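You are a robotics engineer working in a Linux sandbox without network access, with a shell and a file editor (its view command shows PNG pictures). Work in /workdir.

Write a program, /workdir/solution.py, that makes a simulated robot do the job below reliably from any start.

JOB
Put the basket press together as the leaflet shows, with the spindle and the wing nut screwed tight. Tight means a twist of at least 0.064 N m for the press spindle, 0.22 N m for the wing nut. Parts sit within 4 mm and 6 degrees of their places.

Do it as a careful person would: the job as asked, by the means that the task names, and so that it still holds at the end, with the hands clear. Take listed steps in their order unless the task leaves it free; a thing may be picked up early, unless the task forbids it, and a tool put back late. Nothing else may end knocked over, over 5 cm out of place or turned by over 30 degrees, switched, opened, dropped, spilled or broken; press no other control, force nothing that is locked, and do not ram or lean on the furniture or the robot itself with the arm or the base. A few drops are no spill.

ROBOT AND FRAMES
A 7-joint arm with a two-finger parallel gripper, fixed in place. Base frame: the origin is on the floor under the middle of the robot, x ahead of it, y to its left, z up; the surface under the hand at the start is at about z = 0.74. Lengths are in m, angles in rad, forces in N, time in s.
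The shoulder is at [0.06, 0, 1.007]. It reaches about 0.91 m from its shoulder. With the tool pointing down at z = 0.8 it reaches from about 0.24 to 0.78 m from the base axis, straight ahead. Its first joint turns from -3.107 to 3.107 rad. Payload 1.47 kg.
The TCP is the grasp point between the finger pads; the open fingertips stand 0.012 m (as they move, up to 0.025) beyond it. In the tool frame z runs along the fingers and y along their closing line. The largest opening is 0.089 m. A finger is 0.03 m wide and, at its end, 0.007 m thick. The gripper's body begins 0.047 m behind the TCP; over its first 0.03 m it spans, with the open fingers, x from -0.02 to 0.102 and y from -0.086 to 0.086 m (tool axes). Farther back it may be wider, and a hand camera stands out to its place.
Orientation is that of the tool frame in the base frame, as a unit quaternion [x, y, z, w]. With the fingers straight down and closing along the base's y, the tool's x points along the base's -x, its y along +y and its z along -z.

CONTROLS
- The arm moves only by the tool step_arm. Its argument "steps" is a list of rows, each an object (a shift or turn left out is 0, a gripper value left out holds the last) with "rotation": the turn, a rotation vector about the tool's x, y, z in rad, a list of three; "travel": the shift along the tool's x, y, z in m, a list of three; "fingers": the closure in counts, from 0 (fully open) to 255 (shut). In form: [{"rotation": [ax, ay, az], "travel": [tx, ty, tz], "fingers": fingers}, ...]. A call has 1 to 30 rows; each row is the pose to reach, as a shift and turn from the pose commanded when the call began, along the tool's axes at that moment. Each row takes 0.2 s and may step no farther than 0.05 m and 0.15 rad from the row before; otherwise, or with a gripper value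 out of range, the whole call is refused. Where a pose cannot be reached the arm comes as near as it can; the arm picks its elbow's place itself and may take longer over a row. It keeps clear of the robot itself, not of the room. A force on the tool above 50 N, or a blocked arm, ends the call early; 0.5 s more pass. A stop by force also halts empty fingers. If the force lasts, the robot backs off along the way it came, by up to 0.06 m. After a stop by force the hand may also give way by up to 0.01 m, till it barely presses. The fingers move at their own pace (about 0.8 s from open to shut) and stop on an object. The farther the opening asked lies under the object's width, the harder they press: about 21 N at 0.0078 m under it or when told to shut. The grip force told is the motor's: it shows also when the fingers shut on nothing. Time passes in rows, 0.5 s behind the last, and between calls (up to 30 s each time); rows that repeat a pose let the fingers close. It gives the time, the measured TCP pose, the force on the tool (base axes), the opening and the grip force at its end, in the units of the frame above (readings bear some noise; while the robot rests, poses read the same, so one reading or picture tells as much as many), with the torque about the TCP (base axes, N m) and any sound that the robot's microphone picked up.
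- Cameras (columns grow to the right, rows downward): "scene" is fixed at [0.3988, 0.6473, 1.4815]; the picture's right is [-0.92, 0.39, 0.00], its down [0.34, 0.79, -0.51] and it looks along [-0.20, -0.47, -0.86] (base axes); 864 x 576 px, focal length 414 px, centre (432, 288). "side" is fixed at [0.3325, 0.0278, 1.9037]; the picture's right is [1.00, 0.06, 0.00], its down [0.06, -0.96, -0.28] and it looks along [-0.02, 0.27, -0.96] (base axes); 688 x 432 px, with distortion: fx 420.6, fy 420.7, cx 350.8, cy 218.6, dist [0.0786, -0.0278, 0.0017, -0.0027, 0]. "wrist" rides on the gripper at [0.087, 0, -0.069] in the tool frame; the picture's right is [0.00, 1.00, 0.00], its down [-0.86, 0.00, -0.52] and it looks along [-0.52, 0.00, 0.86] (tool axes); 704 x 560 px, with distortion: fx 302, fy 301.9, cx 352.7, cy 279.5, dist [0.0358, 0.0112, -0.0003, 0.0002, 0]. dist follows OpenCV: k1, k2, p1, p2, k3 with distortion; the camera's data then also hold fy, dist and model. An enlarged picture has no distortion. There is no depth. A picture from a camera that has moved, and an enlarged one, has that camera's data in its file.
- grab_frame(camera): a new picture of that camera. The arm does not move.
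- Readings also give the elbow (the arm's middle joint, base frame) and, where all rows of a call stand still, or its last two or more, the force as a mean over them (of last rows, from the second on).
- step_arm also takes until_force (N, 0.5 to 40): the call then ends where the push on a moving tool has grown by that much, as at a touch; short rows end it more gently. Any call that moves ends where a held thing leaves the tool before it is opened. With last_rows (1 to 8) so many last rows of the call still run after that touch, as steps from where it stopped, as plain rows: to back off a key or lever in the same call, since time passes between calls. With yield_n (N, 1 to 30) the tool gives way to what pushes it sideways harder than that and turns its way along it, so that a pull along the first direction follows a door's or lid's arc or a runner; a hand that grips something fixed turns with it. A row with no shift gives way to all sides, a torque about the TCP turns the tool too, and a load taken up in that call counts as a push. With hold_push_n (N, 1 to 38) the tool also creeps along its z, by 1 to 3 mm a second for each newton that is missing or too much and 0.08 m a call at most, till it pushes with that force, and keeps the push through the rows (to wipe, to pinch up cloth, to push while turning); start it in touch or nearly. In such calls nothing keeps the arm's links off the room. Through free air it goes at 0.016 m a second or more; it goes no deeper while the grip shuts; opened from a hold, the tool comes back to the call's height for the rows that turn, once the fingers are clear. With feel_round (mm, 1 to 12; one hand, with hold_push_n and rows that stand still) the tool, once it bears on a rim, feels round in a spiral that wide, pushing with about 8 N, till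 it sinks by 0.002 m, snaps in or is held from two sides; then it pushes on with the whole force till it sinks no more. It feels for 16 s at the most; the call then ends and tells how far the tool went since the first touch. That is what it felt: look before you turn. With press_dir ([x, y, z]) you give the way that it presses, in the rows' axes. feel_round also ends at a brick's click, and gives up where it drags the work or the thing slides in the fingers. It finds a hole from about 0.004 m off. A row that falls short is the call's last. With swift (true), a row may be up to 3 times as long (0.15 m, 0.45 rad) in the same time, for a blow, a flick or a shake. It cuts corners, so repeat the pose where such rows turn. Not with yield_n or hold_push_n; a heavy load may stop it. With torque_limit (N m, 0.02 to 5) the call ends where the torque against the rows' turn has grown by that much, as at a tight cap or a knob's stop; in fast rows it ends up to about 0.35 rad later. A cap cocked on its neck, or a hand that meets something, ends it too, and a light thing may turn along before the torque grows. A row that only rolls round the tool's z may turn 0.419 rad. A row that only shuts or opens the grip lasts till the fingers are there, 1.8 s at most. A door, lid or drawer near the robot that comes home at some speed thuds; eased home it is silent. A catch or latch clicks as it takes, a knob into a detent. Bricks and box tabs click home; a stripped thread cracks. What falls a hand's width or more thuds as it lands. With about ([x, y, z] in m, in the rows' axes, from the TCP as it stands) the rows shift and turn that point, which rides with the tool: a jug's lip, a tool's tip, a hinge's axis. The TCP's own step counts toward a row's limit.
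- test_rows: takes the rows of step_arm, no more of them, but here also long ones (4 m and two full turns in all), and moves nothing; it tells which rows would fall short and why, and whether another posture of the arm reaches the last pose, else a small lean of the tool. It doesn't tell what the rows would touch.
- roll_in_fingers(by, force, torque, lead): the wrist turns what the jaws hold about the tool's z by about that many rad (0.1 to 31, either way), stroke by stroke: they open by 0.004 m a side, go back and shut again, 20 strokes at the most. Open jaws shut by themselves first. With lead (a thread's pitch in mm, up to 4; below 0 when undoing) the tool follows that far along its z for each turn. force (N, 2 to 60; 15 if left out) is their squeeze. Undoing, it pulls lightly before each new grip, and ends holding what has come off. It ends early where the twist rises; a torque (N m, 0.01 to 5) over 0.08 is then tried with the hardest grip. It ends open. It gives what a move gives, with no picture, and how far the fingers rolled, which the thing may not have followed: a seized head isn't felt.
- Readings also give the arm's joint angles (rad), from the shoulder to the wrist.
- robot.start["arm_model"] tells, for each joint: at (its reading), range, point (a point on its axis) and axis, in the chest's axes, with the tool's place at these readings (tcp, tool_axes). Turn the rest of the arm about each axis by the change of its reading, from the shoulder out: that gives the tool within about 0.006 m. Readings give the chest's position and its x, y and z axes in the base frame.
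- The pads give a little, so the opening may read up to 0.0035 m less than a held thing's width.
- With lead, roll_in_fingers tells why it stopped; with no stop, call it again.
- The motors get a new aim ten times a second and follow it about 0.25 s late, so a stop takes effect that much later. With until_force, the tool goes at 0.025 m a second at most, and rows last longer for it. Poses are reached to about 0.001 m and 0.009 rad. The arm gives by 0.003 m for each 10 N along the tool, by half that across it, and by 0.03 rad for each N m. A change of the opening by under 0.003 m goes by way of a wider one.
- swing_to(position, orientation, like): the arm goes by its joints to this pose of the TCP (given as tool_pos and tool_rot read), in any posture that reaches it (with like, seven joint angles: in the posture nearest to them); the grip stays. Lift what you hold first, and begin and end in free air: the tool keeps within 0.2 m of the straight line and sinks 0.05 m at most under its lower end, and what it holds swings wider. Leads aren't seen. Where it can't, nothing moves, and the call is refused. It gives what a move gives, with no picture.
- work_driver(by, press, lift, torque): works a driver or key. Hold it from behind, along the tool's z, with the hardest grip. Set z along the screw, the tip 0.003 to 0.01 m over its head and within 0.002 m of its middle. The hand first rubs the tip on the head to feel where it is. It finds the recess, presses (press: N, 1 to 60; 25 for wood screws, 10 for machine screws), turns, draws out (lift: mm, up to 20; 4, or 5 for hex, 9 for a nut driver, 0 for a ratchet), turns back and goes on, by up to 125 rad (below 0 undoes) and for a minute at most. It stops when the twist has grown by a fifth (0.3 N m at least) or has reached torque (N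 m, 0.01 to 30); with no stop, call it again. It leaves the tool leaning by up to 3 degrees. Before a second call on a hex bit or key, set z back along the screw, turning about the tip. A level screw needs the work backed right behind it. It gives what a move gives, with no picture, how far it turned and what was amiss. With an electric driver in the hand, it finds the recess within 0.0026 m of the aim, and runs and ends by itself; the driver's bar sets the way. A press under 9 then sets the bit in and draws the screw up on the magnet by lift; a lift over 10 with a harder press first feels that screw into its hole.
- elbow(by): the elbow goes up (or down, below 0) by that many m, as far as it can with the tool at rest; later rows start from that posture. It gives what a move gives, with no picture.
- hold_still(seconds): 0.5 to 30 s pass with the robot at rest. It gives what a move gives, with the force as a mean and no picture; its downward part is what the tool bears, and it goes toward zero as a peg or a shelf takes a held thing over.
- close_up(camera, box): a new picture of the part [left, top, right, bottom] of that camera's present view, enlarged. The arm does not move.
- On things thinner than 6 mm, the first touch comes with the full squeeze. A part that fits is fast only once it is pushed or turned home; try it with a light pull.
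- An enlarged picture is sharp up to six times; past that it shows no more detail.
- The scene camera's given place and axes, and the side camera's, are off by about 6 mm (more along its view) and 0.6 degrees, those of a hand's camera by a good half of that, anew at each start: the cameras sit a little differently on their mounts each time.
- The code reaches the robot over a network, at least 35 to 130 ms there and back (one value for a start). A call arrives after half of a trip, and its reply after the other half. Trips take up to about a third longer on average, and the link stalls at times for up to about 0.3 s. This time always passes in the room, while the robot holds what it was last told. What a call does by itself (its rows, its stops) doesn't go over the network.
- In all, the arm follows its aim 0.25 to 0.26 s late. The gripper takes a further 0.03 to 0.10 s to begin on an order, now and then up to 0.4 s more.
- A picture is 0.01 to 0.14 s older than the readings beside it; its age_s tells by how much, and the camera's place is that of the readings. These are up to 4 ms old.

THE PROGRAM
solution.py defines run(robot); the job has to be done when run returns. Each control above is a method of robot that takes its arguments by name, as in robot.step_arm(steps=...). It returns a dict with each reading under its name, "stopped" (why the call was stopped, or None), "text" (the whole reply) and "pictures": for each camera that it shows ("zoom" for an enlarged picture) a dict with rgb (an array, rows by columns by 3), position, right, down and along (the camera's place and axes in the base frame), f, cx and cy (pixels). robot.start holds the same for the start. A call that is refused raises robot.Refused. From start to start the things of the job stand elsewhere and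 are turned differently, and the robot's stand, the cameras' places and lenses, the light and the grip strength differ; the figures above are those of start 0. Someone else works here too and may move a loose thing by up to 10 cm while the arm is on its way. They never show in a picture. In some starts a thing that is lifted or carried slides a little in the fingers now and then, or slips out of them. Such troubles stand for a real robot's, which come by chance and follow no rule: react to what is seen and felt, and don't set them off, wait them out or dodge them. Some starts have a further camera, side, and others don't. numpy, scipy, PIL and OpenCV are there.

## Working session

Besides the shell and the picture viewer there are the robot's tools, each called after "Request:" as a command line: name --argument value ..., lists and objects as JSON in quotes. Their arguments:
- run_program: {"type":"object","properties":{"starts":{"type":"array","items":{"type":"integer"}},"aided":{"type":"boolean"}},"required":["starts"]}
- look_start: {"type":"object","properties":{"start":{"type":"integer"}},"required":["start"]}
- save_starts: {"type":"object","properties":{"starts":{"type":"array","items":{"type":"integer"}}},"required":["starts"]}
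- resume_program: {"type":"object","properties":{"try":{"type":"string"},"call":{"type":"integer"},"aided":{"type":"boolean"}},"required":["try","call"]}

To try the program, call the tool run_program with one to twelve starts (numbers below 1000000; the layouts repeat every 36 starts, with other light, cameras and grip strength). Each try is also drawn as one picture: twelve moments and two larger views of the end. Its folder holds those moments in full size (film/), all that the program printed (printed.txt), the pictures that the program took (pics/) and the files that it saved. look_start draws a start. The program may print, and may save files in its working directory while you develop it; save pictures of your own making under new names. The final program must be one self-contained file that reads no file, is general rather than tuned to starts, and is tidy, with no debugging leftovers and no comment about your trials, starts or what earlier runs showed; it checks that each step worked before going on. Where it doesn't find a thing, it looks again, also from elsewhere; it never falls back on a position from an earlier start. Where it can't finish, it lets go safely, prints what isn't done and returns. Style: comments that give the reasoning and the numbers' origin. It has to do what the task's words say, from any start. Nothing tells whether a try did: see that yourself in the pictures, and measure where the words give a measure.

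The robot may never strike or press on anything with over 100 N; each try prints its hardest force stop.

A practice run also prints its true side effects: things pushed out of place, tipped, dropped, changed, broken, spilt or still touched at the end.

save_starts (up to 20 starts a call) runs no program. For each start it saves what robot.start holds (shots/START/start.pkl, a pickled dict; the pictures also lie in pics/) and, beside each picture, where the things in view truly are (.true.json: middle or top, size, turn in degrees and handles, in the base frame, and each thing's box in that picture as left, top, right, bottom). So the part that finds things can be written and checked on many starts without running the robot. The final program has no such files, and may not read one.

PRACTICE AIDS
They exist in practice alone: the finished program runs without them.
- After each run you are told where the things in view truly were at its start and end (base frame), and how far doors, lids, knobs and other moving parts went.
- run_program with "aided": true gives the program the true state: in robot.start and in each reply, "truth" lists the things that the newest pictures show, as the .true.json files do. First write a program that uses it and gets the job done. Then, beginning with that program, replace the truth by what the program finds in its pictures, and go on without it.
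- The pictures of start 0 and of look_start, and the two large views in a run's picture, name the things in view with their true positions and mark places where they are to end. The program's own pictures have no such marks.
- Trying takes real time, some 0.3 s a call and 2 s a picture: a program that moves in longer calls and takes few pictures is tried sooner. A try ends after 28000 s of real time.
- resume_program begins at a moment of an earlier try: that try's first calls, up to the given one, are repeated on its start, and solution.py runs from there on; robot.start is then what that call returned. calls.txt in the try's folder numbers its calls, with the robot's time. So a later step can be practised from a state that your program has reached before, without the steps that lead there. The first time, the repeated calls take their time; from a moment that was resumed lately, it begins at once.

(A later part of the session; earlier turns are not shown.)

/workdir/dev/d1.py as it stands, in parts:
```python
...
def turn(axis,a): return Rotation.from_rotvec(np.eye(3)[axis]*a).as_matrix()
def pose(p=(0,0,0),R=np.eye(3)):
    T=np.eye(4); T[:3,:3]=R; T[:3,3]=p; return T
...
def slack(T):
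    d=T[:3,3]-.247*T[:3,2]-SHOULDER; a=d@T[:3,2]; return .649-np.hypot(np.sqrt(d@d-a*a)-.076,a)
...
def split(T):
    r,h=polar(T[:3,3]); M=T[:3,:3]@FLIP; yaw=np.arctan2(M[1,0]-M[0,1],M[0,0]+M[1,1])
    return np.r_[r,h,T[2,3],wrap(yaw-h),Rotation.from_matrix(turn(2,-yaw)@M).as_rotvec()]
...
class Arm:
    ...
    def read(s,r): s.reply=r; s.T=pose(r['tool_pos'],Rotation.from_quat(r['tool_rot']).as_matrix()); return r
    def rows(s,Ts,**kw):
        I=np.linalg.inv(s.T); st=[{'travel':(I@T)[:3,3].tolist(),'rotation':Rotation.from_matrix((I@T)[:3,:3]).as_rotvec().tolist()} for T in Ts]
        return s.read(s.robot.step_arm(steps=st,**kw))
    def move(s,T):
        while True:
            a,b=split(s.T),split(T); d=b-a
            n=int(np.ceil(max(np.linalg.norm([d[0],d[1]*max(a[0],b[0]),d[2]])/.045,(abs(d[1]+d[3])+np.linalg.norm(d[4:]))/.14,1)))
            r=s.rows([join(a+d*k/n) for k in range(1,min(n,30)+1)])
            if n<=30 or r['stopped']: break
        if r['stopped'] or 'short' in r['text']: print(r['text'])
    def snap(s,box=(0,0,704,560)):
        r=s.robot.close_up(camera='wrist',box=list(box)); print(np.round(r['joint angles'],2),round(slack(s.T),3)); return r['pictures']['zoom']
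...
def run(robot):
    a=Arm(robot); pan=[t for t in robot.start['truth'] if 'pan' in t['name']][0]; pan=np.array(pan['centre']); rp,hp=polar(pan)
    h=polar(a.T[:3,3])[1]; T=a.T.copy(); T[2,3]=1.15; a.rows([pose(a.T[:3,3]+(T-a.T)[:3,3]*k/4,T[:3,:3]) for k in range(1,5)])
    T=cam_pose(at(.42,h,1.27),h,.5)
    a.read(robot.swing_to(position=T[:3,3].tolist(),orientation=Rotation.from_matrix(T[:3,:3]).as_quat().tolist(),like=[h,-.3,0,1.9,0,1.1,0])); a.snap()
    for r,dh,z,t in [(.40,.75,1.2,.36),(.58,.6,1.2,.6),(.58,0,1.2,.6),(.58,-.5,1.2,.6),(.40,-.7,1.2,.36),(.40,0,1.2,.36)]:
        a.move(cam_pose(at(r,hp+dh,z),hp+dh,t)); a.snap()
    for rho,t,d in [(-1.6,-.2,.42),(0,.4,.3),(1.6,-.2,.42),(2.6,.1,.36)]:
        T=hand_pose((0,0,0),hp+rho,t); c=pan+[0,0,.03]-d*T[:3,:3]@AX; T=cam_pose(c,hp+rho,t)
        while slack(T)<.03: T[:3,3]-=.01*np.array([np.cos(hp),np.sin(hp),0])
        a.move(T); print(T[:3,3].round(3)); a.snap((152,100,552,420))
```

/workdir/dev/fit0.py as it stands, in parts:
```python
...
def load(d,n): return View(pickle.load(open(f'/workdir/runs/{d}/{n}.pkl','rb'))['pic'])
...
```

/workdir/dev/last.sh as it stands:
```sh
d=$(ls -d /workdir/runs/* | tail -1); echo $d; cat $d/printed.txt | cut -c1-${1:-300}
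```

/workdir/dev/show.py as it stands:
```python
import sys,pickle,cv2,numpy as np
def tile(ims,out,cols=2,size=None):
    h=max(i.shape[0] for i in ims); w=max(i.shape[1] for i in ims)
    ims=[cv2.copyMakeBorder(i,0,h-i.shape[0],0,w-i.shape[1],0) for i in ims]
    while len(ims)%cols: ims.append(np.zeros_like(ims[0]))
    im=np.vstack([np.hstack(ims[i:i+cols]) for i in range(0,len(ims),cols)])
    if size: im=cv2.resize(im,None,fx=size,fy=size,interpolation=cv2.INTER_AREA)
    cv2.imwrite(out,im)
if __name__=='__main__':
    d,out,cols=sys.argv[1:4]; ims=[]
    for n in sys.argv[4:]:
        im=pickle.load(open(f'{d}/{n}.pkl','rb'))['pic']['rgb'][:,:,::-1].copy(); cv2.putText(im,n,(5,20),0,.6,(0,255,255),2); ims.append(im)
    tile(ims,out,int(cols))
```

```bash
cd /workdir; bash dev/last.sh
```

```text
/workdir/runs/011_start9
Traceback (most recent call last):
  File "solution.py", line 40, in run
    a.read(robot.swing_to(position=T[:3,3].tolist(),orientation=Rotation.from_matrix(T[:3,:3]).as_quat().tolist(),like=[h,-.3,0,1.9,0,1.1,0])); a.snap()
                                                                                                                                                ~~~~~~^^
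  File "solution.py", line 33, in snap
    r=s.robot.close_up(camera='wrist',box=list(box)); print(np.round(r['joint angles'],2),round(slack(s.T),3)); return r['pictures']['zoom']
                                                                     ~^^^^^^^^^^^^^^^^
KeyError: 'joint angles'
```

```bash
cd /workdir; python3 - <<'EOF'
import pickle,numpy as np
np.set_printoptions(precision=2,suppress=True,linewidth=170)
o=[]
for s in range(36):
    st=pickle.load(open(f'shots/{s}/start.pkl','rb')); o.append(f"{s} {np.array(st['joint angles'])} {np.round(st['tool_rot'],1)[:2]}")
for i in range(0,36,2): print(o[i].ljust(70),o[i+1])
EOF
rm -rf runs/011_*
```

```text
0 [ 0.96 -0.44 -0.29  2.08 -0.12  1.49 -2.43] [0. 1.]                  1 [-1.26  0.07 -0.02  1.75  0.    1.32  1.87] [0. 1.]
2 [ 0.66 -0.11 -0.    1.96  0.    1.3  -2.48] [0. 1.]                  3 [ 1.16 -0.6  -0.57  2.33 -0.32  1.34 -2.4 ] [0. 1.]
4 [ 1.28 -0.4   0.04  2.22  0.01  1.32 -1.83] [0. 1.]                  5 [ 1.38  0.    0.01  1.87  0.    1.27 -1.75] [0. 1.]
6 [ 1.33 -0.96 -0.76  2.16 -0.61  1.75 -2.43] [0. 1.]                  7 [-0.69 -0.33  0.22  2.1   0.07  1.37  2.65] [0. 1.]
8 [-0.82 -0.22  0.53  1.84  0.11  1.49  2.83] [0. 1.]                  9 [ 1.08 -0.46  0.02  2.08  0.01  1.52 -2.04] [0. 1.]
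10 [ 1.34 -0.02  0.    1.76  0.    1.41 -1.8 ] [0. 1.]                 11 [ 0.94 -0.61 -0.31  2.43 -0.18  1.3  -2.41] [0. 1.]
12 [-0.71 -0.27  0.43  2.17  0.12  1.22  2.81] [0. 1.]                 13 [-0.96 -0.19  0.    1.87  0.    1.46  2.18] [0. 1.]
14 [ 1.29 -0.06  0.06  1.94  0.    1.25 -1.79] [0. 1.]                 15 [ 1.56 -0.54 -1.    1.85 -0.45  1.6  -2.52] [0. 1.]
16 [ 1.37 -0.81 -1.07  2.17 -0.69  1.47 -2.58] [0. 1.]                 17 [ 1.31 -0.83 -0.76  2.12 -0.54  1.67 -2.47] [0. 1.]
18 [ 1.04 -0.25 -0.01  2.15 -0.    1.24 -2.11] [0. 1.]                 19 [ 1.09 -0.13  0.01  1.78  0.    1.5  -2.05] [0. 1.]
20 [ 1.21 -0.37 -0.01  2.   -0.    1.51 -1.94] [0. 1.]                 21 [ 1.12 -0.18  0.    2.06  0.    1.25 -2.02] [0. 1.]
22 [ 0.99 -0.04  0.03  1.96  0.    1.22 -2.13] [0. 1.]                 23 [ 0.99 -0.13  0.01  1.86  0.    1.41 -2.15] [0. 1.]
24 [ 0.98 -0.46 -0.    2.29  0.    1.31 -2.17] [0. 1.]                 25 [ 0.93 -0.22  0.02  1.92  0.01  1.45 -2.19] [0. 1.]
26 [ 0.99 -0.51 -0.    2.27  0.    1.38 -2.15] [0. 1.]                 27 [ 0.76 -0.22 -0.1   1.94 -0.02  1.42 -2.48] [0. 1.]
28 [-0.94 -0.4  -0.03  2.12 -0.01  1.42  2.18] [0. 1.]                 29 [ 1.41 -0.97 -0.79  2.05 -0.65  1.83 -2.45] [0. 1.]
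30 [ 1.34 -0.26  0.    2.13  0.    1.27 -1.8 ] [0. 1.]                 31 [-0.74 -0.26  0.38  1.89  0.1   1.49  2.76] [0. 1.]
32 [ 0.66 -0.02  0.01  1.86  0.    1.3  -2.47] [0. 1.]                 33 [ 0.75 -0.15 -0.2   1.78 -0.03  1.5  -2.59] [0. 1.]
34 [ 1.2  -0.61 -0.58  2.06 -0.32  1.6  -2.45] [0. 1.]                 35 [ 1.18 -0.7  -0.68  2.24 -0.42  1.49 -2.49] [0. 1.]
```

```bash
cd /workdir/dev; python3 - <<'EOF'
s=open('d1.py').read()
s=s.replace("print(np.round(r['joint angles'],2)","print(np.round(s.reply['joint angles'],1)")
i=s.index("    a.read(robot.swing_to"); j=s.index("\n",i)
s=s[:i]+"""    q=a.reply['joint angles'][6]; a.rows([a.T@pose(R=turn(2,-q*k/8)) for k in range(1,9)]); print(np.round(a.reply['joint angles'],1))
    a.read(robot.elbow(by=.3)); a.move(T); a.snap()"""+s[j:]
s=s.replace("print(T[:3,3].round(3)); ","")
open('d1.py','w').write(s)
EOF
cp d1.py ../solution.py
```

```text
(no output)
```

Request:
run_program --starts '[16]' --aided true

```text
start 16: the program ran to its end; ended at 35 s after 25 calls; force stops 0; side effects: none; picture: runs/012_start16/film.png
truly, at the start (base frame, m): press pan middle [0.511, -0.242, 0.773], turned -87.0 degrees; oak stave middle [0.324, 0.135, 0.801], turned -82.0 degrees; oak stave middle [0.33, 0.09, 0.801], turned -82.0 degrees; oak stave middle [0.337, 0.044, 0.801], turned -82.0 degrees; oak stave middle [0.344, -0.001, 0.801], turned -82.0 degrees; oak stave middle [0.351, -0.047, 0.801], turned -82.0 degrees; oak stave middle [0.357, -0.092, 0.801], turned -82.0 degrees; oak stave middle [0.387, 0.144, 0.801], turned -82.0 degrees; oak stave middle [0.394, 0.099, 0.801], turned -82.0 degrees; oak stave middle [0.4, 0.053, 0.801], turned -82.0 degrees; oak stave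 middle [0.407, 0.008, 0.801], turned -82.0 degrees; oak stave middle [0.414, -0.038, 0.801], turned -82.0 degrees; oak stave middle [0.421, -0.083, 0.801], turned -82.0 degrees; press hoop middle [0.601, 0.02, 0.747], turned -164.0 degrees; drain disc middle [0.552, -0.589, 0.752], turned -80.0 degrees; press follower middle [0.626, -0.422, 0.777], turned 89.0 degrees
truly, at the end (base frame, m): press pan middle [0.511, -0.242, 0.773], turned -87.0 degrees; oak stave middle [0.324, 0.135, 0.801], turned -82.0 degrees; oak stave middle [0.33, 0.09, 0.801], turned -82.0 degrees; oak stave middle [0.337, 0.044, 0.801], turned -82.0 degrees; oak stave middle [0.344, -0.001, 0.801], turned -82.0 degrees; oak stave middle [0.351, -0.047, 0.801], turned -82.0 degrees; oak stave middle [0.357, -0.092, 0.801], turned -82.0 degrees; oak stave middle [0.387, 0.144, 0.801], turned -82.0 degrees; oak stave middle [0.394, 0.099, 0.801], turned -82.0 degrees; oak stave middle [0.4, 0.053, 0.801], turned -82.0 degrees; oak stave middle [0.407, 0.008, 0.801], turned -82.0 degrees; oak stave middle [0.414, -0.038, 0.801], turned -82.0 degrees; oak stave middle [0.421, -0.083, 0.801], turned -82.0 degrees; press hoop middle [0.601, 0.02, 0.747], turned -164.0 degrees; drain disc middle [0.552, -0.589, 0.752], turned -80.0 degrees; press follower middle [0.626, -0.422, 0.777], turned 89.0 degrees
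[ 0.8 -0.3 -0.7  1.8 -0.2  1.6 -0.3]
[ 0.3 -0.7 -0.2  2.3 -0.2  1.1  0.2] 0.258
[ 0.4 -0.8 -0.1  2.4 -0.1  1.1  0.1] 0.295
[ 0.4 -0.2 -0.3  2.1 -0.1  0.6  0.1] 0.224
[ 0.1 -0.2 -0.6  2.1 -0.2  0.6  0.1] 0.223
[-0.2 -0.2 -0.8  2.1 -0.3  0.6  0.2] 0.224
[-0.5 -0.9 -0.4  2.4 -0.5  1.3  0.4] 0.295
[-0.1 -0.8 -0.3  2.4 -0.3  1.2  0.2] 0.293
[-0.5  0.3 -0.5  1.4  0.3  1.6  1.1] 0.082
[-0.2 -0.2 -0.3  2.3 -0.1  0.7  0.1] 0.261
[ 0.1  0.3 -0.2  1.4 -0.1  1.5 -1.2] 0.08
[-0.1 -0.  -0.3  1.8  0.1  1.4 -2.6] 0.155
```

```bash
cd /workdir; cat > dev/pics.py <<'EOF'
import sys,glob,cv2
from show import tile
d=sys.argv[1]; cols=int(sys.argv[2]); sc=float(sys.argv[3]); fs=sorted(glob.glob(f'/workdir/runs/{d}/pics/*_zoom.png'),key=lambda f:int(f.split('/')[-1].split('_')[0]))
if len(sys.argv)>4: fs=[f for f in fs if any(int(a.split('-')[0])<=int(f.split('/')[-1].split('_')[0])<=int(a.split('-')[-1]) for a in sys.argv[4:])]
ims=[]
for f in fs:
    im=cv2.imread(f); cv2.putText(im,f.split('/')[-1].split('_')[0],(5,30),0,1,(0,255,255),2); ims.append(im)
tile(ims,'/workdir/dev/a.jpg',cols,sc)
EOF
python3 dev/pics.py 012_start16 4 .7; ls runs runs/012_start16/pics | head -40
```

```text
runs:
002_start1
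004_start7
005_start23
006_start23
007_start23
007_start59
008_start23
009_start23
010_start23
012_start16

runs/012_start16/pics:
000_scene.json
000_scene.png
000_side.json
000_side.png
000_wrist.json
000_wrist.png
006_zoom.json
006_zoom.png
008_zoom.json
008_zoom.png
010_zoom.json
010_zoom.png
013_zoom.json
013_zoom.png
015_zoom.json
015_zoom.png
017_zoom.json
017_zoom.png
020_zoom.json
020_zoom.png
022_zoom.json
022_zoom.png
025_zoom.json
025_zoom.png
027_zoom.json
027_zoom.png
030_zoom.json
```

View /workdir/dev/a.jpg

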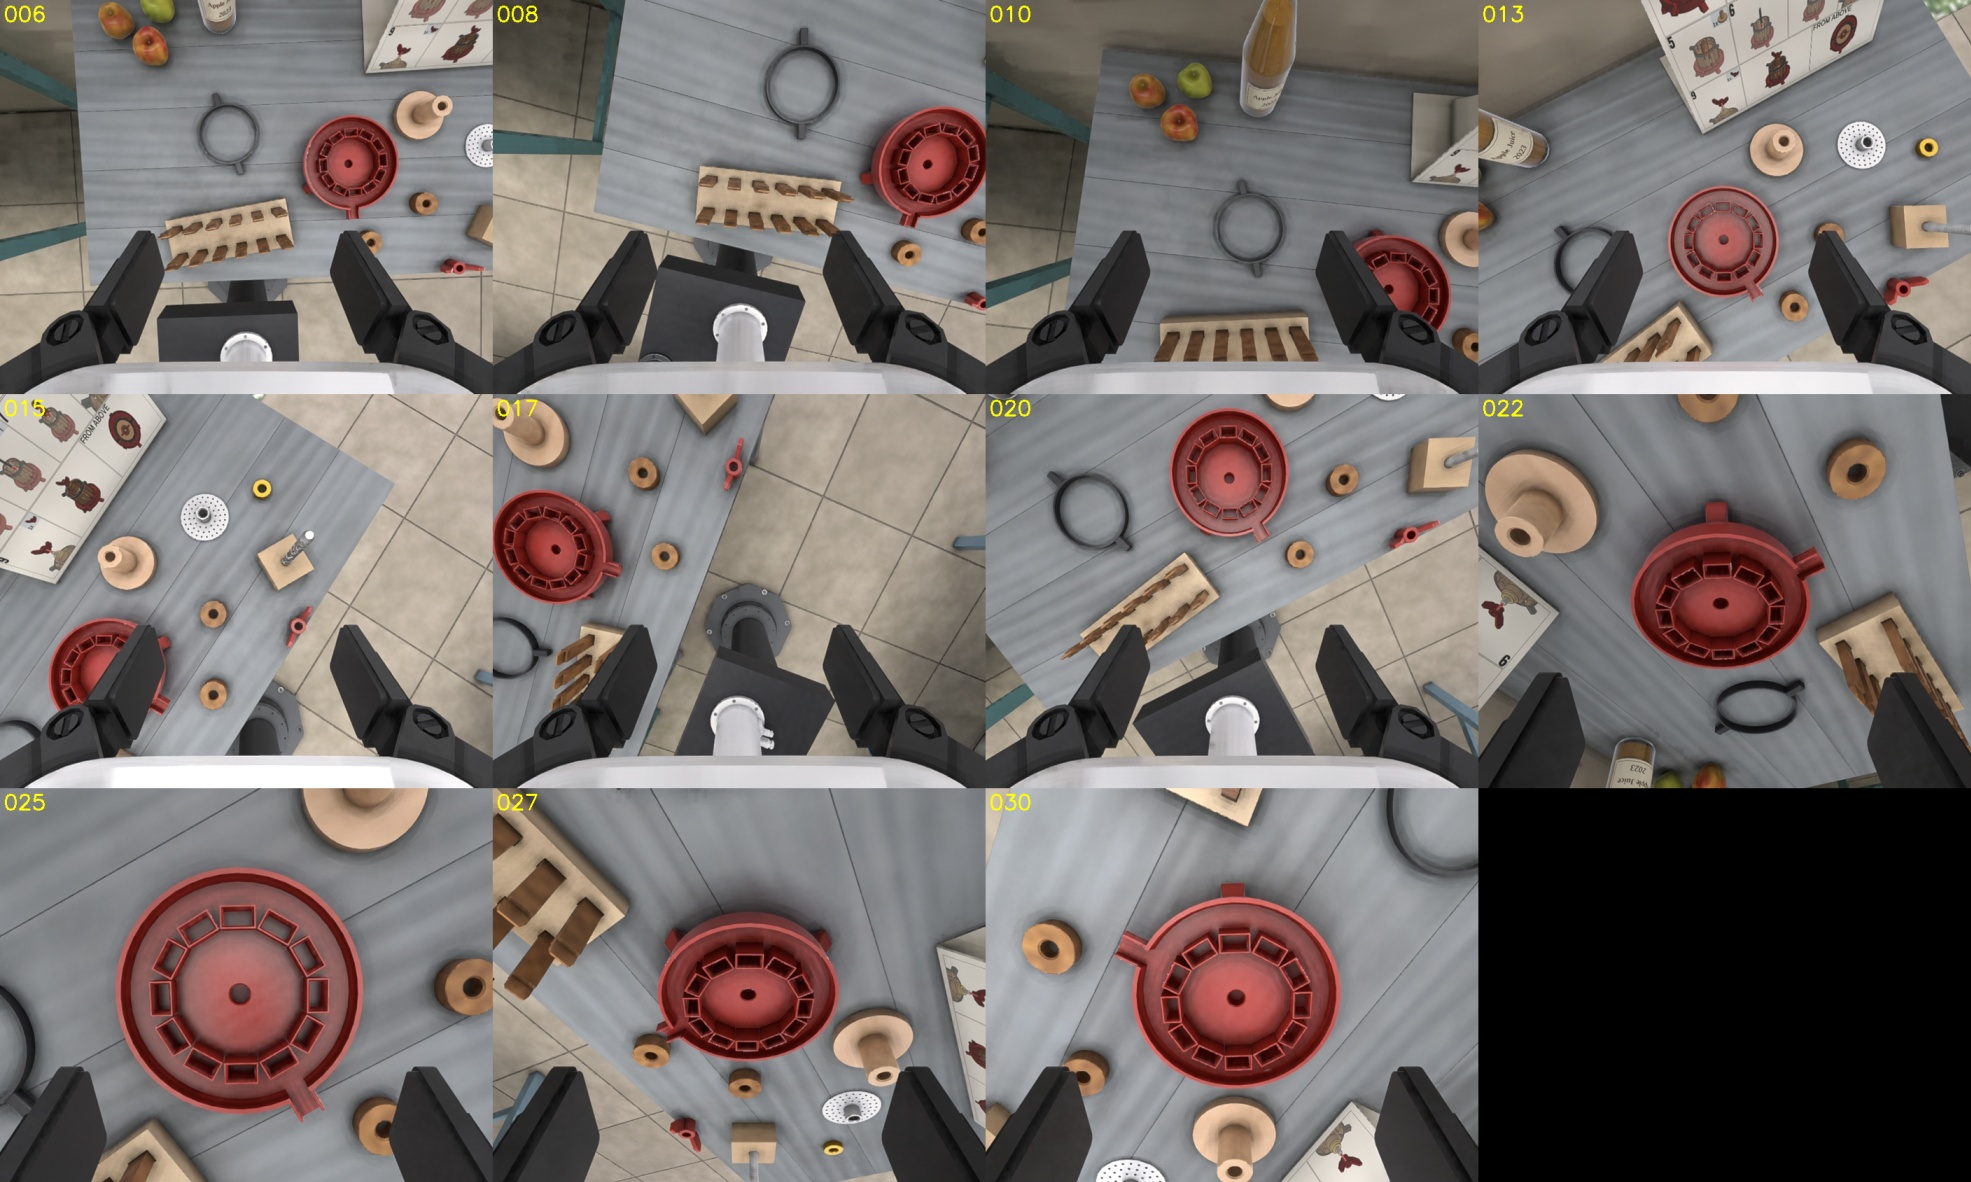

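```bash
cd /workdir/dev; python3 - <<'EOF'
s=open('d1.py').read()
s=s.replace("[(.40,.75,1.2,.36),(.58,.6,1.2,.6),(.58,0,1.2,.6),(.58,-.5,1.2,.6),(.40,-.7,1.2,.36),(.40,0,1.2,.36)]","[(.50,.6,1.24,.5),(.54,0,1.24,.55),(.58,-.5,1.24,.55)]")
s=s.replace("print(np.round(s.reply['joint angles'],1),round(slack(s.T),3)); ","").replace("; print(np.round(a.reply['joint angles'],1))","")
s=s.replace("(2.6,.1,.36)","(2.3,.3,.34)")
open('d1.py','w').write(s)
EOF
cp d1.py ../solution.py; grep -c print d1.py
```

```text
1
```

Request:
run_program --starts '[0,1,9,10,19,20,27,28,29,31,32,35]' --aided true

```text
start 0: the program ran to its end; ended at 28 s after 19 calls; force stops 0; side effects: none; picture: runs/013_start0/film.png
truly, at the start (base frame, m): press pan middle [0.359, 0.45, 0.773], turned -49.0 degrees; oak stave middle [-0.043, 0.647, 0.801], turned -43.0 degrees; oak stave middle [-0.009, 0.616, 0.801], turned -43.0 degrees; oak stave middle [0.025, 0.585, 0.801], turned -43.0 degrees; oak stave middle [0.059, 0.554, 0.801], turned -43.0 degrees; oak stave middle [0.093, 0.523, 0.801], turned -43.0 degrees; oak stave middle [0.127, 0.492, 0.801], turned -43.0 degrees; oak stave middle [0.001, 0.695, 0.801], turned -43.0 degrees; oak stave middle [0.034, 0.663, 0.801], turned -43.0 degrees; oak stave middle [0.068, 0.632, 0.801], turned -43.0 degrees; oak stave middle [0.102, 0.601, 0.801], turned -43.0 degrees; oak stave middle [0.136, 0.57, 0.801], turned -43.0 degrees; oak stave middle [0.17, 0.539, 0.801], turned -43.0 degrees; press hoop middle [0.166, 0.76, 0.747], turned 144.0 degrees; drain disc middle [0.775, 0.199, 0.752], turned -164.0 degrees; press follower middle [0.613, 0.318, 0.777], turned 129.0 degrees
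truly, at the end (base frame, m): press pan middle [0.359, 0.45, 0.773], turned -49.0 degrees; oak stave middle [-0.043, 0.647, 0.801], turned -43.0 degrees; oak stave middle [-0.009, 0.616, 0.801], turned -43.0 degrees; oak stave middle [0.025, 0.585, 0.801], turned -43.0 degrees; oak stave middle [0.059, 0.554, 0.801], turned -43.0 degrees; oak stave middle [0.093, 0.523, 0.801], turned -43.0 degrees; oak stave middle [0.127, 0.492, 0.801], turned -43.0 degrees; oak stave middle [0.001, 0.695, 0.801], turned -43.0 degrees; oak stave middle [0.034, 0.663, 0.801], turned -43.0 degrees; oak stave middle [0.068, 0.632, 0.801], turned -43.0 degrees; oak stave middle [0.102, 0.601, 0.801], turned -43.0 degrees; oak stave middle [0.136, 0.57, 0.801], turned -43.0 degrees; oak stave middle [0.17, 0.539, 0.801], turned -43.0 degrees; press hoop middle [0.166, 0.76, 0.747], turned 144.0 degrees; drain disc middle [0.775, 0.199, 0.752], turned -164.0 degrees; press follower middle [0.613, 0.318, 0.777], turned 129.0 degrees

start 1: the program ran to its end; ended at 30 s after 19 calls; force stops 0; side effects: none; picture: runs/013_start1/film.png
truly, at the start (base frame, m): press pan middle [0.515, -0.298, 0.773], turned -80.0 degrees; oak stave middle [0.354, 0.106, 0.801], turned -95.0 degrees; oak stave middle [0.349, 0.06, 0.801], turned -95.0 degrees; oak stave middle [0.345, 0.014, 0.801], turned -95.0 degrees; oak stave middle [0.341, -0.032, 0.801], turned -95.0 degrees; oak stave middle [0.337, -0.077, 0.801], turned -95.0 degrees; oak stave middle [0.332, -0.123, 0.801], turned -95.0 degrees; oak stave middle [0.417, 0.1, 0.801], turned -95.0 degrees; oak stave middle [0.413, 0.054, 0.801], turned -95.0 degrees; oak stave middle [0.409, 0.008, 0.801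], turned -95.0 degrees; oak stave middle [0.405, -0.038, 0.801], turned -95.0 degrees; oak stave middle [0.4, -0.083, 0.801], turned -95.0 degrees; oak stave middle [0.396, -0.129, 0.801], turned -95.0 degrees; press hoop middle [0.615, -0.053, 0.747], turned 168.0 degrees; drain disc middle [0.546, -0.684, 0.752], turned -83.0 degrees; press follower middle [0.545, -0.536, 0.777], turned -17.0 degrees
truly, at the end (base frame, m): press pan middle [0.515, -0.298, 0.773], turned -80.0 degrees; oak stave middle [0.354, 0.106, 0.801], turned -95.0 degrees; oak stave middle [0.349, 0.06, 0.801], turned -95.0 degrees; oak stave middle [0.345, 0.014, 0.801], turned -95.0 degrees; oak stave middle [0.341, -0.032, 0.801], turned -95.0 degrees; oak stave middle [0.337, -0.077, 0.801], turned -95.0 degrees; oak stave middle [0.332, -0.123, 0.801], turned -95.0 degrees; oak stave middle [0.417, 0.1, 0.801], turned -95.0 degrees; oak stave middle [0.413, 0.054, 0.801], turned -95.0 degrees; oak stave middle [0.409, 0.008, 0.801], turned -95.0 degrees; oak stave middle [0.405, -0.038, 0.801], turned -95.0 degrees; oak stave middle [0.4, -0.083, 0.801], turned -95.0 degrees; oak stave middle [0.396, -0.129, 0.801], turned -95.0 degrees; press hoop middle [0.615, -0.053, 0.747], turned 168.0 degrees; drain disc middle [0.546, -0.684, 0.752], turned -83.0 degrees; press follower middle [0.545, -0.536, 0.777], turned -17.0 degrees

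start 9: the program ran to its end; ended at 25 s after 19 calls; force stops 0; side effects: none; picture: runs/013_start9/film.png
truly, at the start (base frame, m): press pan middle [0.598, 0.193, 0.773], turned -47.0 degrees; oak stave middle [0.225, 0.403, 0.801], turned -63.0 degrees; oak stave middle [0.246, 0.361, 0.801], turned -63.0 degrees; oak stave middle [0.266, 0.32, 0.801], turned -63.0 degrees; oak stave middle [0.287, 0.279, 0.801], turned -63.0 degrees; oak stave middle [0.308, 0.238, 0.801], turned -63.0 degrees; oak stave middle [0.328, 0.197, 0.801], turned -63.0 degrees; oak stave middle [0.282, 0.431, 0.801], turned -63.0 degrees; oak stave middle [0.303, 0.39, 0.801], turned -63.0 degrees; oak stave middle [0.324, 0.349, 0.801], turned -63.0 degrees; oak stave middle [0.344, 0.308, 0.801], turned -63.0 degrees; oak stave middle [0.365, 0.267, 0.801], turned -63.0 degrees; oak stave middle [0.385, 0.226, 0.801], turned -63.0 degrees; press hoop middle [0.521, 0.468, 0.747], turned 134.0 degrees; drain disc middle [0.928, 0.032, 0.752], turned -58.0 degrees; press follower middle [0.763, -0.01, 0.777], turned -59.0 degrees
truly, at the end (base frame, m): press pan middle [0.598, 0.193, 0.773], turned -47.0 degrees; oak stave middle [0.225, 0.403, 0.801], turned -63.0 degrees; oak stave middle [0.246, 0.361, 0.801], turned -63.0 degrees; oak stave middle [0.266, 0.32, 0.801], turned -63.0 degrees; oak stave middle [0.287, 0.279, 0.801], turned -63.0 degrees; oak stave middle [0.308, 0.238, 0.801], turned -63.0 degrees; oak stave middle [0.328, 0.197, 0.801], turned -63.0 degrees; oak stave middle [0.282, 0.431, 0.801], turned -63.0 degrees; oak stave middle [0.303, 0.39, 0.801], turned -63.0 degrees; oak stave middle [0.324, 0.349, 0.801], turned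 -63.0 degrees; oak stave middle [0.344, 0.308, 0.801], turned -63.0 degrees; oak stave middle [0.365, 0.267, 0.801], turned -63.0 degrees; oak stave middle [0.385, 0.226, 0.801], turned -63.0 degrees; press hoop middle [0.521, 0.468, 0.747], turned 134.0 degrees; drain disc middle [0.928, 0.032, 0.752], turned -58.0 degrees; press follower middle [0.763, -0.01, 0.777], turned -59.0 degrees

start 10: the program ran to its end; ended at 25 s after 19 calls; force stops 0; side effects: none; picture: runs/013_start10/film.png
truly, at the start (base frame, m): press pan middle [0.366, 0.445, 0.773], turned -45.0 degrees; oak stave middle [-0.016, 0.684, 0.801], turned -61.0 degrees; oak stave middle [0.006, 0.644, 0.801], turned -61.0 degrees; oak stave middle [0.028, 0.604, 0.801], turned -61.0 degrees; oak stave middle [0.05, 0.563, 0.801], turned -61.0 degrees; oak stave middle [0.073, 0.523, 0.801], turned -61.0 degrees; oak stave middle [0.095, 0.483, 0.801], turned -61.0 degrees; oak stave middle [0.04, 0.715, 0.801], turned -61.0 degrees; oak stave middle [0.062, 0.675, 0.801], turned -61.0 degrees; oak stave middle [0.084, 0.634, 0.801], turned -61.0 degrees; oak stave middle [0.106, 0.594, 0.801], turned -61.0 degrees; oak stave middle [0.129, 0.554, 0.801], turned -61.0 degrees; oak stave middle [0.151, 0.514, 0.801], turned -61.0 degrees; press hoop middle [0.279, 0.689, 0.747], turned -23.0 degrees; drain disc middle [0.652, 0.257, 0.752], turned 51.0 degrees; press follower middle [0.554, 0.362, 0.777], turned -38.0 degrees
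truly, at the end (base frame, m): press pan middle [0.366, 0.445, 0.773], turned -45.0 degrees; oak stave middle [-0.016, 0.684, 0.801], turned -61.0 degrees; oak stave middle [0.006, 0.644, 0.801], turned -61.0 degrees; oak stave middle [0.028, 0.604, 0.801], turned -61.0 degrees; oak stave middle [0.05, 0.563, 0.801], turned -61.0 degrees; oak stave middle [0.073, 0.523, 0.801], turned -61.0 degrees; oak stave middle [0.095, 0.483, 0.801], turned -61.0 degrees; oak stave middle [0.04, 0.715, 0.801], turned -61.0 degrees; oak stave middle [0.062, 0.675, 0.801], turned -61.0 degrees; oak stave middle [0.084, 0.634, 0.801], turned -61.0 degrees; oak stave middle [0.106, 0.594, 0.801], turned -61.0 degrees; oak stave middle [0.129, 0.554, 0.801], turned -61.0 degrees; oak stave middle [0.151, 0.514, 0.801], turned -61.0 degrees; press hoop middle [0.279, 0.689, 0.747], turned -23.0 degrees; drain disc middle [0.652, 0.257, 0.752], turned 51.0 degrees; press follower middle [0.554, 0.362, 0.777], turned -38.0 degrees

start 19: the program ran to its end; ended at 25 s after 19 calls; force stops 0; side effects: none; picture: runs/013_start19/film.png
truly, at the start (base frame, m): press pan middle [0.592, 0.211, 0.773], turned -88.0 degrees; oak stave middle [0.342, 0.525, 0.801], turned -90.0 degrees; oak stave middle [0.342, 0.479, 0.801], turned -90.0 degrees; oak stave middle [0.342, 0.433, 0.801], turned -90.0 degrees; oak stave middle [0.342, 0.387, 0.801], turned -90.0 degrees; oak stave middle [0.342, 0.341, 0.801], turned -90.0 degrees; oak stave middle [0.342, 0.295, 0.801], turned -90.0 degrees; oak stave middle [0.406, 0.525, 0.801], turned -90.0 degrees; oak stave middle [0.406, 0.479, 0.801], turned -90.0 degrees; oak stave middle [0.406, 0.433, 0.801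], turned -90.0 degrees; oak stave middle [0.406, 0.387, 0.801], turned -90.0 degrees; oak stave middle [0.406, 0.341, 0.801], turned -90.0 degrees; oak stave middle [0.406, 0.295, 0.801], turned -90.0 degrees; press hoop middle [0.733, 0.442, 0.747], turned -6.0 degrees; drain disc middle [0.611, -0.126, 0.752], turned 174.0 degrees; press follower middle [0.637, 0.021, 0.777], turned -101.0 degrees
truly, at the end (base frame, m): press pan middle [0.592, 0.211, 0.773], turned -88.0 degrees; oak stave middle [0.342, 0.525, 0.801], turned -90.0 degrees; oak stave middle [0.342, 0.479, 0.801], turned -90.0 degrees; oak stave middle [0.342, 0.433, 0.801], turned -90.0 degrees; oak stave middle [0.342, 0.387, 0.801], turned -90.0 degrees; oak stave middle [0.342, 0.341, 0.801], turned -90.0 degrees; oak stave middle [0.342, 0.295, 0.801], turned -90.0 degrees; oak stave middle [0.406, 0.525, 0.801], turned -90.0 degrees; oak stave middle [0.406, 0.479, 0.801], turned -90.0 degrees; oak stave middle [0.406, 0.433, 0.801], turned -90.0 degrees; oak stave middle [0.406, 0.387, 0.801], turned -90.0 degrees; oak stave middle [0.406, 0.341, 0.801], turned -90.0 degrees; oak stave middle [0.406, 0.295, 0.801], turned -90.0 degrees; press hoop middle [0.733, 0.442, 0.747], turned -6.0 degrees; drain disc middle [0.611, -0.126, 0.752], turned 174.0 degrees; press follower middle [0.637, 0.021, 0.777], turned -101.0 degrees

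start 20: the program ran to its end; ended at 26 s after 19 calls; force stops 0; side effects: none; picture: runs/013_start20/film.png
truly, at the start (base frame, m): press pan middle [0.541, 0.27, 0.773], turned 135.0 degrees; oak stave middle [0.149, 0.422, 0.801], turned -41.0 degrees; oak stave middle [0.184, 0.392, 0.801], turned -41.0 degrees; oak stave middle [0.219, 0.361, 0.801], turned -41.0 degrees; oak stave middle [0.254, 0.331, 0.801], turned -41.0 degrees; oak stave middle [0.289, 0.301, 0.801], turned -41.0 degrees; oak stave middle [0.323, 0.271, 0.801], turned -41.0 degrees; oak stave middle [0.191, 0.47, 0.801], turned -41.0 degrees; oak stave middle [0.226, 0.44, 0.801], turned -41.0 degrees; oak stave middle [0.261, 0.41, 0.801], turned -41.0 degrees; oak stave middle [0.296, 0.38, 0.801], turned -41.0 degrees; oak stave middle [0.331, 0.35, 0.801], turned -41.0 degrees; oak stave middle [0.365, 0.32, 0.801], turned -41.0 degrees; press hoop middle [0.342, 0.579, 0.747], turned 67.0 degrees; drain disc middle [0.862, 0.076, 0.752], turned 29.0 degrees; press follower middle [0.75, 0.185, 0.777], turned -65.0 degrees
truly, at the end (base frame, m): press pan middle [0.541, 0.27, 0.773], turned 135.0 degrees; oak stave middle [0.149, 0.422, 0.801], turned -41.0 degrees; oak stave middle [0.184, 0.392, 0.801], turned -41.0 degrees; oak stave middle [0.219, 0.361, 0.801], turned -41.0 degrees; oak stave middle [0.254, 0.331, 0.801], turned -41.0 degrees; oak stave middle [0.289, 0.301, 0.801], turned -41.0 degrees; oak stave middle [0.323, 0.271, 0.801], turned -41.0 degrees; oak stave middle [0.191, 0.47, 0.801], turned -41.0 degrees; oak stave middle [0.226, 0.44, 0.801], turned -41.0 degrees; oak stave middle [0.261, 0.41, 0.801], turned -41.0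 degrees; oak stave middle [0.296, 0.38, 0.801], turned -41.0 degrees; oak stave middle [0.331, 0.35, 0.801], turned -41.0 degrees; oak stave middle [0.365, 0.32, 0.801], turned -41.0 degrees; press hoop middle [0.342, 0.579, 0.747], turned 67.0 degrees; drain disc middle [0.862, 0.076, 0.752], turned 29.0 degrees; press follower middle [0.75, 0.185, 0.777], turned -65.0 degrees

start 27: the program ran to its end; ended at 25 s after 19 calls; force stops 0; side effects: none; picture: runs/013_start27/film.png
truly, at the start (base frame, m): press pan middle [0.627, 0.172, 0.773], turned -96.0 degrees; oak stave middle [0.433, 0.569, 0.801], turned -96.0 degrees; oak stave middle [0.428, 0.523, 0.801], turned -96.0 degrees; oak stave middle [0.423, 0.477, 0.801], turned -96.0 degrees; oak stave middle [0.418, 0.431, 0.801], turned -96.0 degrees; oak stave middle [0.413, 0.386, 0.801], turned -96.0 degrees; oak stave middle [0.408, 0.34, 0.801], turned -96.0 degrees; oak stave middle [0.496, 0.562, 0.801], turned -96.0 degrees; oak stave middle [0.491, 0.516, 0.801], turned -96.0 degrees; oak stave middle [0.486, 0.47, 0.801], turned -96.0 degrees; oak stave middle [0.481, 0.424, 0.801], turned -96.0 degrees; oak stave middle [0.476, 0.379, 0.801], turned -96.0 degrees; oak stave middle [0.471, 0.333, 0.801], turned -96.0 degrees; press hoop middle [0.704, 0.581, 0.747], turned -102.0 degrees; drain disc middle [0.672, -0.188, 0.752], turned -85.0 degrees; press follower middle [0.683, -0.028, 0.777], turned 12.0 degrees
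truly, at the end (base frame, m): press pan middle [0.627, 0.172, 0.773], turned -96.0 degrees; oak stave middle [0.433, 0.569, 0.801], turned -96.0 degrees; oak stave middle [0.428, 0.523, 0.801], turned -96.0 degrees; oak stave middle [0.423, 0.477, 0.801], turned -96.0 degrees; oak stave middle [0.418, 0.431, 0.801], turned -96.0 degrees; oak stave middle [0.413, 0.386, 0.801], turned -96.0 degrees; oak stave middle [0.408, 0.34, 0.801], turned -96.0 degrees; oak stave middle [0.496, 0.562, 0.801], turned -96.0 degrees; oak stave middle [0.491, 0.516, 0.801], turned -96.0 degrees; oak stave middle [0.486, 0.47, 0.801], turned -96.0 degrees; oak stave middle [0.481, 0.424, 0.801], turned -96.0 degrees; oak stave middle [0.476, 0.379, 0.801], turned -96.0 degrees; oak stave middle [0.471, 0.333, 0.801], turned -96.0 degrees; press hoop middle [0.704, 0.581, 0.747], turned -102.0 degrees; drain disc middle [0.672, -0.188, 0.752], turned -85.0 degrees; press follower middle [0.683, -0.028, 0.777], turned 12.0 degrees

start 28: the program ran to its end; ended at 27 s after 19 calls; force stops 0; side effects: none; picture: runs/013_start28/film.png
truly, at the start (base frame, m): press pan middle [0.482, -0.3, 0.773], turned -90.0 degrees; oak stave middle [0.308, 0.08, 0.801], turned -86.0 degrees; oak stave middle [0.311, 0.034, 0.801], turned -86.0 degrees; oak stave middle [0.314, -0.012, 0.801], turned -86.0 degrees; oak stave middle [0.318, -0.058, 0.801], turned -86.0 degrees; oak stave middle [0.321, -0.104, 0.801], turned -86.0 degrees; oak stave middle [0.324, -0.15, 0.801], turned -86.0 degrees; oak stave middle [0.372, 0.084, 0.801], turned -86.0 degrees; oak stave middle [0.375, 0.038, 0.801], turned -86.0 degrees; oak stave middle [0.378, -0.008,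 0.801], turned -86.0 degrees; oak stave middle [0.381, -0.054, 0.801], turned -86.0 degrees; oak stave middle [0.385, -0.099, 0.801], turned -86.0 degrees; oak stave middle [0.388, -0.145, 0.801], turned -86.0 degrees; press hoop middle [0.595, -0.062, 0.747], turned -164.0 degrees; drain disc middle [0.539, -0.706, 0.752], turned 90.0 degrees; press follower middle [0.56, -0.551, 0.777], turned 48.0 degrees
truly, at the end (base frame, m): press pan middle [0.482, -0.3, 0.773], turned -90.0 degrees; oak stave middle [0.308, 0.08, 0.801], turned -86.0 degrees; oak stave middle [0.311, 0.034, 0.801], turned -86.0 degrees; oak stave middle [0.314, -0.012, 0.801], turned -86.0 degrees; oak stave middle [0.318, -0.058, 0.801], turned -86.0 degrees; oak stave middle [0.321, -0.104, 0.801], turned -86.0 degrees; oak stave middle [0.324, -0.15, 0.801], turned -86.0 degrees; oak stave middle [0.372, 0.084, 0.801], turned -86.0 degrees; oak stave middle [0.375, 0.038, 0.801], turned -86.0 degrees; oak stave middle [0.378, -0.008, 0.801], turned -86.0 degrees; oak stave middle [0.381, -0.054, 0.801], turned -86.0 degrees; oak stave middle [0.385, -0.099, 0.801], turned -86.0 degrees; oak stave middle [0.388, -0.145, 0.801], turned -86.0 degrees; press hoop middle [0.595, -0.062, 0.747], turned -164.0 degrees; drain disc middle [0.539, -0.706, 0.752], turned 90.0 degrees; press follower middle [0.56, -0.551, 0.777], turned 48.0 degrees

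start 29: the program ran to its end; ended at 28 s after 19 calls; force stops 0; side effects: none; picture: runs/013_start29/film.png
truly, at the start (base frame, m): press pan middle [0.441, 0.112, 0.773], turned 94.0 degrees; oak stave middle [0.477, 0.561, 0.801], turned -106.0 degrees; oak stave middle [0.464, 0.516, 0.801], turned -106.0 degrees; oak stave middle [0.451, 0.472, 0.801], turned -106.0 degrees; oak stave middle [0.438, 0.428, 0.801], turned -106.0 degrees; oak stave middle [0.426, 0.384, 0.801], turned -106.0 degrees; oak stave middle [0.413, 0.34, 0.801], turned -106.0 degrees; oak stave middle [0.538, 0.543, 0.801], turned -106.0 degrees; oak stave middle [0.525, 0.499, 0.801], turned -106.0 degrees; oak stave middle [0.513, 0.454, 0.801], turned -106.0 degrees; oak stave middle [0.5, 0.41, 0.801], turned -106.0 degrees; oak stave middle [0.487, 0.366, 0.801], turned -106.0 degrees; oak stave middle [0.474, 0.322, 0.801], turned -106.0 degrees; press hoop middle [0.704, 0.334, 0.747], turned 75.0 degrees; drain disc middle [0.59, -0.2, 0.752], turned -115.0 degrees; press follower middle [0.66, 0.129, 0.777], turned -47.0 degrees
truly, at the end (base frame, m): press pan middle [0.441, 0.112, 0.773], turned 94.0 degrees; oak stave middle [0.477, 0.561, 0.801], turned -106.0 degrees; oak stave middle [0.464, 0.516, 0.801], turned -106.0 degrees; oak stave middle [0.451, 0.472, 0.801], turned -106.0 degrees; oak stave middle [0.438, 0.428, 0.801], turned -106.0 degrees; oak stave middle [0.426, 0.384, 0.801], turned -106.0 degrees; oak stave middle [0.413, 0.34, 0.801], turned -106.0 degrees; oak stave middle [0.538, 0.543, 0.801], turned -106.0 degrees; oak stave middle [0.525, 0.499, 0.801], turned -106.0 degrees; oak stave middle [0.513,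 0.454, 0.801], turned -106.0 degrees; oak stave middle [0.5, 0.41, 0.801], turned -106.0 degrees; oak stave middle [0.487, 0.366, 0.801], turned -106.0 degrees; oak stave middle [0.474, 0.322, 0.801], turned -106.0 degrees; press hoop middle [0.704, 0.334, 0.747], turned 75.0 degrees; drain disc middle [0.59, -0.2, 0.752], turned -115.0 degrees; press follower middle [0.66, 0.129, 0.777], turned -47.0 degrees

start 31: the program ran to its end; ended at 28 s after 19 calls; force stops 0; side effects: none; picture: runs/013_start31/film.png
truly, at the start (base frame, m): press pan middle [0.63, 0.344, 0.773], turned 145.0 degrees; oak stave middle [0.186, 0.437, 0.801], turned -54.0 degrees; oak stave middle [0.212, 0.399, 0.801], turned -54.0 degrees; oak stave middle [0.239, 0.362, 0.801], turned -54.0 degrees; oak stave middle [0.266, 0.325, 0.801], turned -54.0 degrees; oak stave middle [0.293, 0.287, 0.801], turned -54.0 degrees; oak stave middle [0.32, 0.25, 0.801], turned -54.0 degrees; oak stave middle [0.238, 0.474, 0.801], turned -54.0 degrees; oak stave middle [0.264, 0.437, 0.801], turned -54.0 degrees; oak stave middle [0.291, 0.399, 0.801], turned -54.0 degrees; oak stave middle [0.318, 0.362, 0.801], turned -54.0 degrees; oak stave middle [0.345, 0.325, 0.801], turned -54.0 degrees; oak stave middle [0.372, 0.288, 0.801], turned -54.0 degrees; press hoop middle [0.478, 0.533, 0.747], turned -107.0 degrees; drain disc middle [0.93, 0.025, 0.752], turned 29.0 degrees; press follower middle [0.809, 0.195, 0.777], turned 33.0 degrees
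truly, at the end (base frame, m): press pan middle [0.63, 0.344, 0.773], turned 145.0 degrees; oak stave middle [0.186, 0.437, 0.801], turned -54.0 degrees; oak stave middle [0.212, 0.399, 0.801], turned -54.0 degrees; oak stave middle [0.239, 0.362, 0.801], turned -54.0 degrees; oak stave middle [0.266, 0.325, 0.801], turned -54.0 degrees; oak stave middle [0.293, 0.287, 0.801], turned -54.0 degrees; oak stave middle [0.32, 0.25, 0.801], turned -54.0 degrees; oak stave middle [0.238, 0.474, 0.801], turned -54.0 degrees; oak stave middle [0.264, 0.437, 0.801], turned -54.0 degrees; oak stave middle [0.291, 0.399, 0.801], turned -54.0 degrees; oak stave middle [0.318, 0.362, 0.801], turned -54.0 degrees; oak stave middle [0.345, 0.325, 0.801], turned -54.0 degrees; oak stave middle [0.372, 0.288, 0.801], turned -54.0 degrees; press hoop middle [0.478, 0.533, 0.747], turned -107.0 degrees; drain disc middle [0.93, 0.025, 0.752], turned 29.0 degrees; press follower middle [0.809, 0.195, 0.777], turned 33.0 degrees

start 32: the program ran to its end; ended at 26 s after 19 calls; force stops 0; side effects: none; picture: runs/013_start32/film.png
truly, at the start (base frame, m): press pan middle [0.6, 0.409, 0.773], turned 133.0 degrees; oak stave middle [0.219, 0.397, 0.801], turned -51.0 degrees; oak stave middle [0.248, 0.361, 0.801], turned -51.0 degrees; oak stave middle [0.277, 0.325, 0.801], turned -51.0 degrees; oak stave middle [0.305, 0.289, 0.801], turned -51.0 degrees; oak stave middle [0.334, 0.253, 0.801], turned -51.0 degrees; oak stave middle [0.363, 0.217, 0.801], turned -51.0 degrees; oak stave middle [0.269, 0.437, 0.801], turned -51.0 degrees; oak stave middle [0.298, 0.401, 0.801], turned -51.0 degrees; oak stave middle [0.327, 0.365, 0.801], turned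 -51.0 degrees; oak stave middle [0.355, 0.329, 0.801], turned -51.0 degrees; oak stave middle [0.384, 0.293, 0.801], turned -51.0 degrees; oak stave middle [0.413, 0.257, 0.801], turned -51.0 degrees; press hoop middle [0.238, 0.641, 0.747], turned -57.0 degrees; drain disc middle [0.883, 0.128, 0.752], turned -47.0 degrees; press follower middle [0.742, 0.243, 0.777], turned -109.0 degrees
truly, at the end (base frame, m): press pan middle [0.6, 0.409, 0.773], turned 133.0 degrees; oak stave middle [0.219, 0.397, 0.801], turned -51.0 degrees; oak stave middle [0.248, 0.361, 0.801], turned -51.0 degrees; oak stave middle [0.277, 0.325, 0.801], turned -51.0 degrees; oak stave middle [0.305, 0.289, 0.801], turned -51.0 degrees; oak stave middle [0.334, 0.253, 0.801], turned -51.0 degrees; oak stave middle [0.363, 0.217, 0.801], turned -51.0 degrees; oak stave middle [0.269, 0.437, 0.801], turned -51.0 degrees; oak stave middle [0.298, 0.401, 0.801], turned -51.0 degrees; oak stave middle [0.327, 0.365, 0.801], turned -51.0 degrees; oak stave middle [0.355, 0.329, 0.801], turned -51.0 degrees; oak stave middle [0.384, 0.293, 0.801], turned -51.0 degrees; oak stave middle [0.413, 0.257, 0.801], turned -51.0 degrees; press hoop middle [0.238, 0.641, 0.747], turned -57.0 degrees; drain disc middle [0.883, 0.128, 0.752], turned -47.0 degrees; press follower middle [0.742, 0.243, 0.777], turned -109.0 degrees

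start 35: the program ran to its end; ended at 25 s after 19 calls; force stops 0; side effects: none; picture: runs/013_start35/film.png
truly, at the start (base frame, m): press pan middle [0.519, -0.231, 0.773], turned -93.0 degrees; oak stave middle [0.311, 0.166, 0.801], turned -91.0 degrees; oak stave middle [0.31, 0.12, 0.801], turned -91.0 degrees; oak stave middle [0.309, 0.074, 0.801], turned -91.0 degrees; oak stave middle [0.308, 0.028, 0.801], turned -91.0 degrees; oak stave middle [0.307, -0.018, 0.801], turned -91.0 degrees; oak stave middle [0.306, -0.064, 0.801], turned -91.0 degrees; oak stave middle [0.375, 0.165, 0.801], turned -91.0 degrees; oak stave middle [0.374, 0.119, 0.801], turned -91.0 degrees; oak stave middle [0.373, 0.073, 0.801], turned -91.0 degrees; oak stave middle [0.372, 0.027, 0.801], turned -91.0 degrees; oak stave middle [0.371, -0.019, 0.801], turned -91.0 degrees; oak stave middle [0.37, -0.065, 0.801], turned -91.0 degrees; press hoop middle [0.623, 0.009, 0.747], turned 65.0 degrees; drain disc middle [0.557, -0.609, 0.752], turned 133.0 degrees; press follower middle [0.525, -0.453, 0.777], turned -6.0 degrees
truly, at the end (base frame, m): press pan middle [0.519, -0.231, 0.773], turned -93.0 degrees; oak stave middle [0.311, 0.166, 0.801], turned -91.0 degrees; oak stave middle [0.31, 0.12, 0.801], turned -91.0 degrees; oak stave middle [0.309, 0.074, 0.801], turned -91.0 degrees; oak stave middle [0.308, 0.028, 0.801], turned -91.0 degrees; oak stave middle [0.307, -0.018, 0.801], turned -91.0 degrees; oak stave middle [0.306, -0.064, 0.801], turned -91.0 degrees; oak stave middle [0.375, 0.165, 0.801], turned -91.0 degrees; oak stave middle [0.374, 0.119, 0.801], turned -91.0 degrees; oak stave middle [0.373, 0.073,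 0.801], turned -91.0 degrees; oak stave middle [0.372, 0.027, 0.801], turned -91.0 degrees; oak stave middle [0.371, -0.019, 0.801], turned -91.0 degrees; oak stave middle [0.37, -0.065, 0.801], turned -91.0 degrees; press hoop middle [0.623, 0.009, 0.747], turned 65.0 degrees; drain disc middle [0.557, -0.609, 0.752], turned 133.0 degrees; press follower middle [0.525, -0.453, 0.777], turned -6.0 degrees
```

```bash
cd /workdir/dev; cat > io0.py <<'EOF'
import glob,json,cv2,numpy as np
def pics(run):
    fs=sorted(glob.glob(f'/workdir/runs/{run}/pics/*_zoom.png'),key=lambda f:int(f.split('/')[-1].split('_')[0])); o=[]
    for f in fs:
        j=json.load(open(f[:-3]+'json')); j={k:np.array(v) if isinstance(v,list) else v for k,v in j.items()}; j['rgb']=cv2.imread(f)[:,:,::-1].copy(); j['n']=int(f.split('/')[-1].split('_')[0]); o.append(j)
    return o
EOF
python3 - <<'EOF'
import sys; sys.path.insert(0,'/workdir/dev')
from io0 import *; from show import tile
ims=[]
for s in [0,1,9,10,19,20,27,28,29,31,32,35]:
    P=pics(f'013_start{s}'); im=np.hstack([P[1]['rgb'][:500],P[3]['rgb'][:500]])[:,:,::-1].copy(); cv2.putText(im,str(s),(5,30),0,1,(0,255,255),2); ims.append(im)
tile(ims,'a.jpg',3,.48)
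EOF
```

```text
(no output)
```

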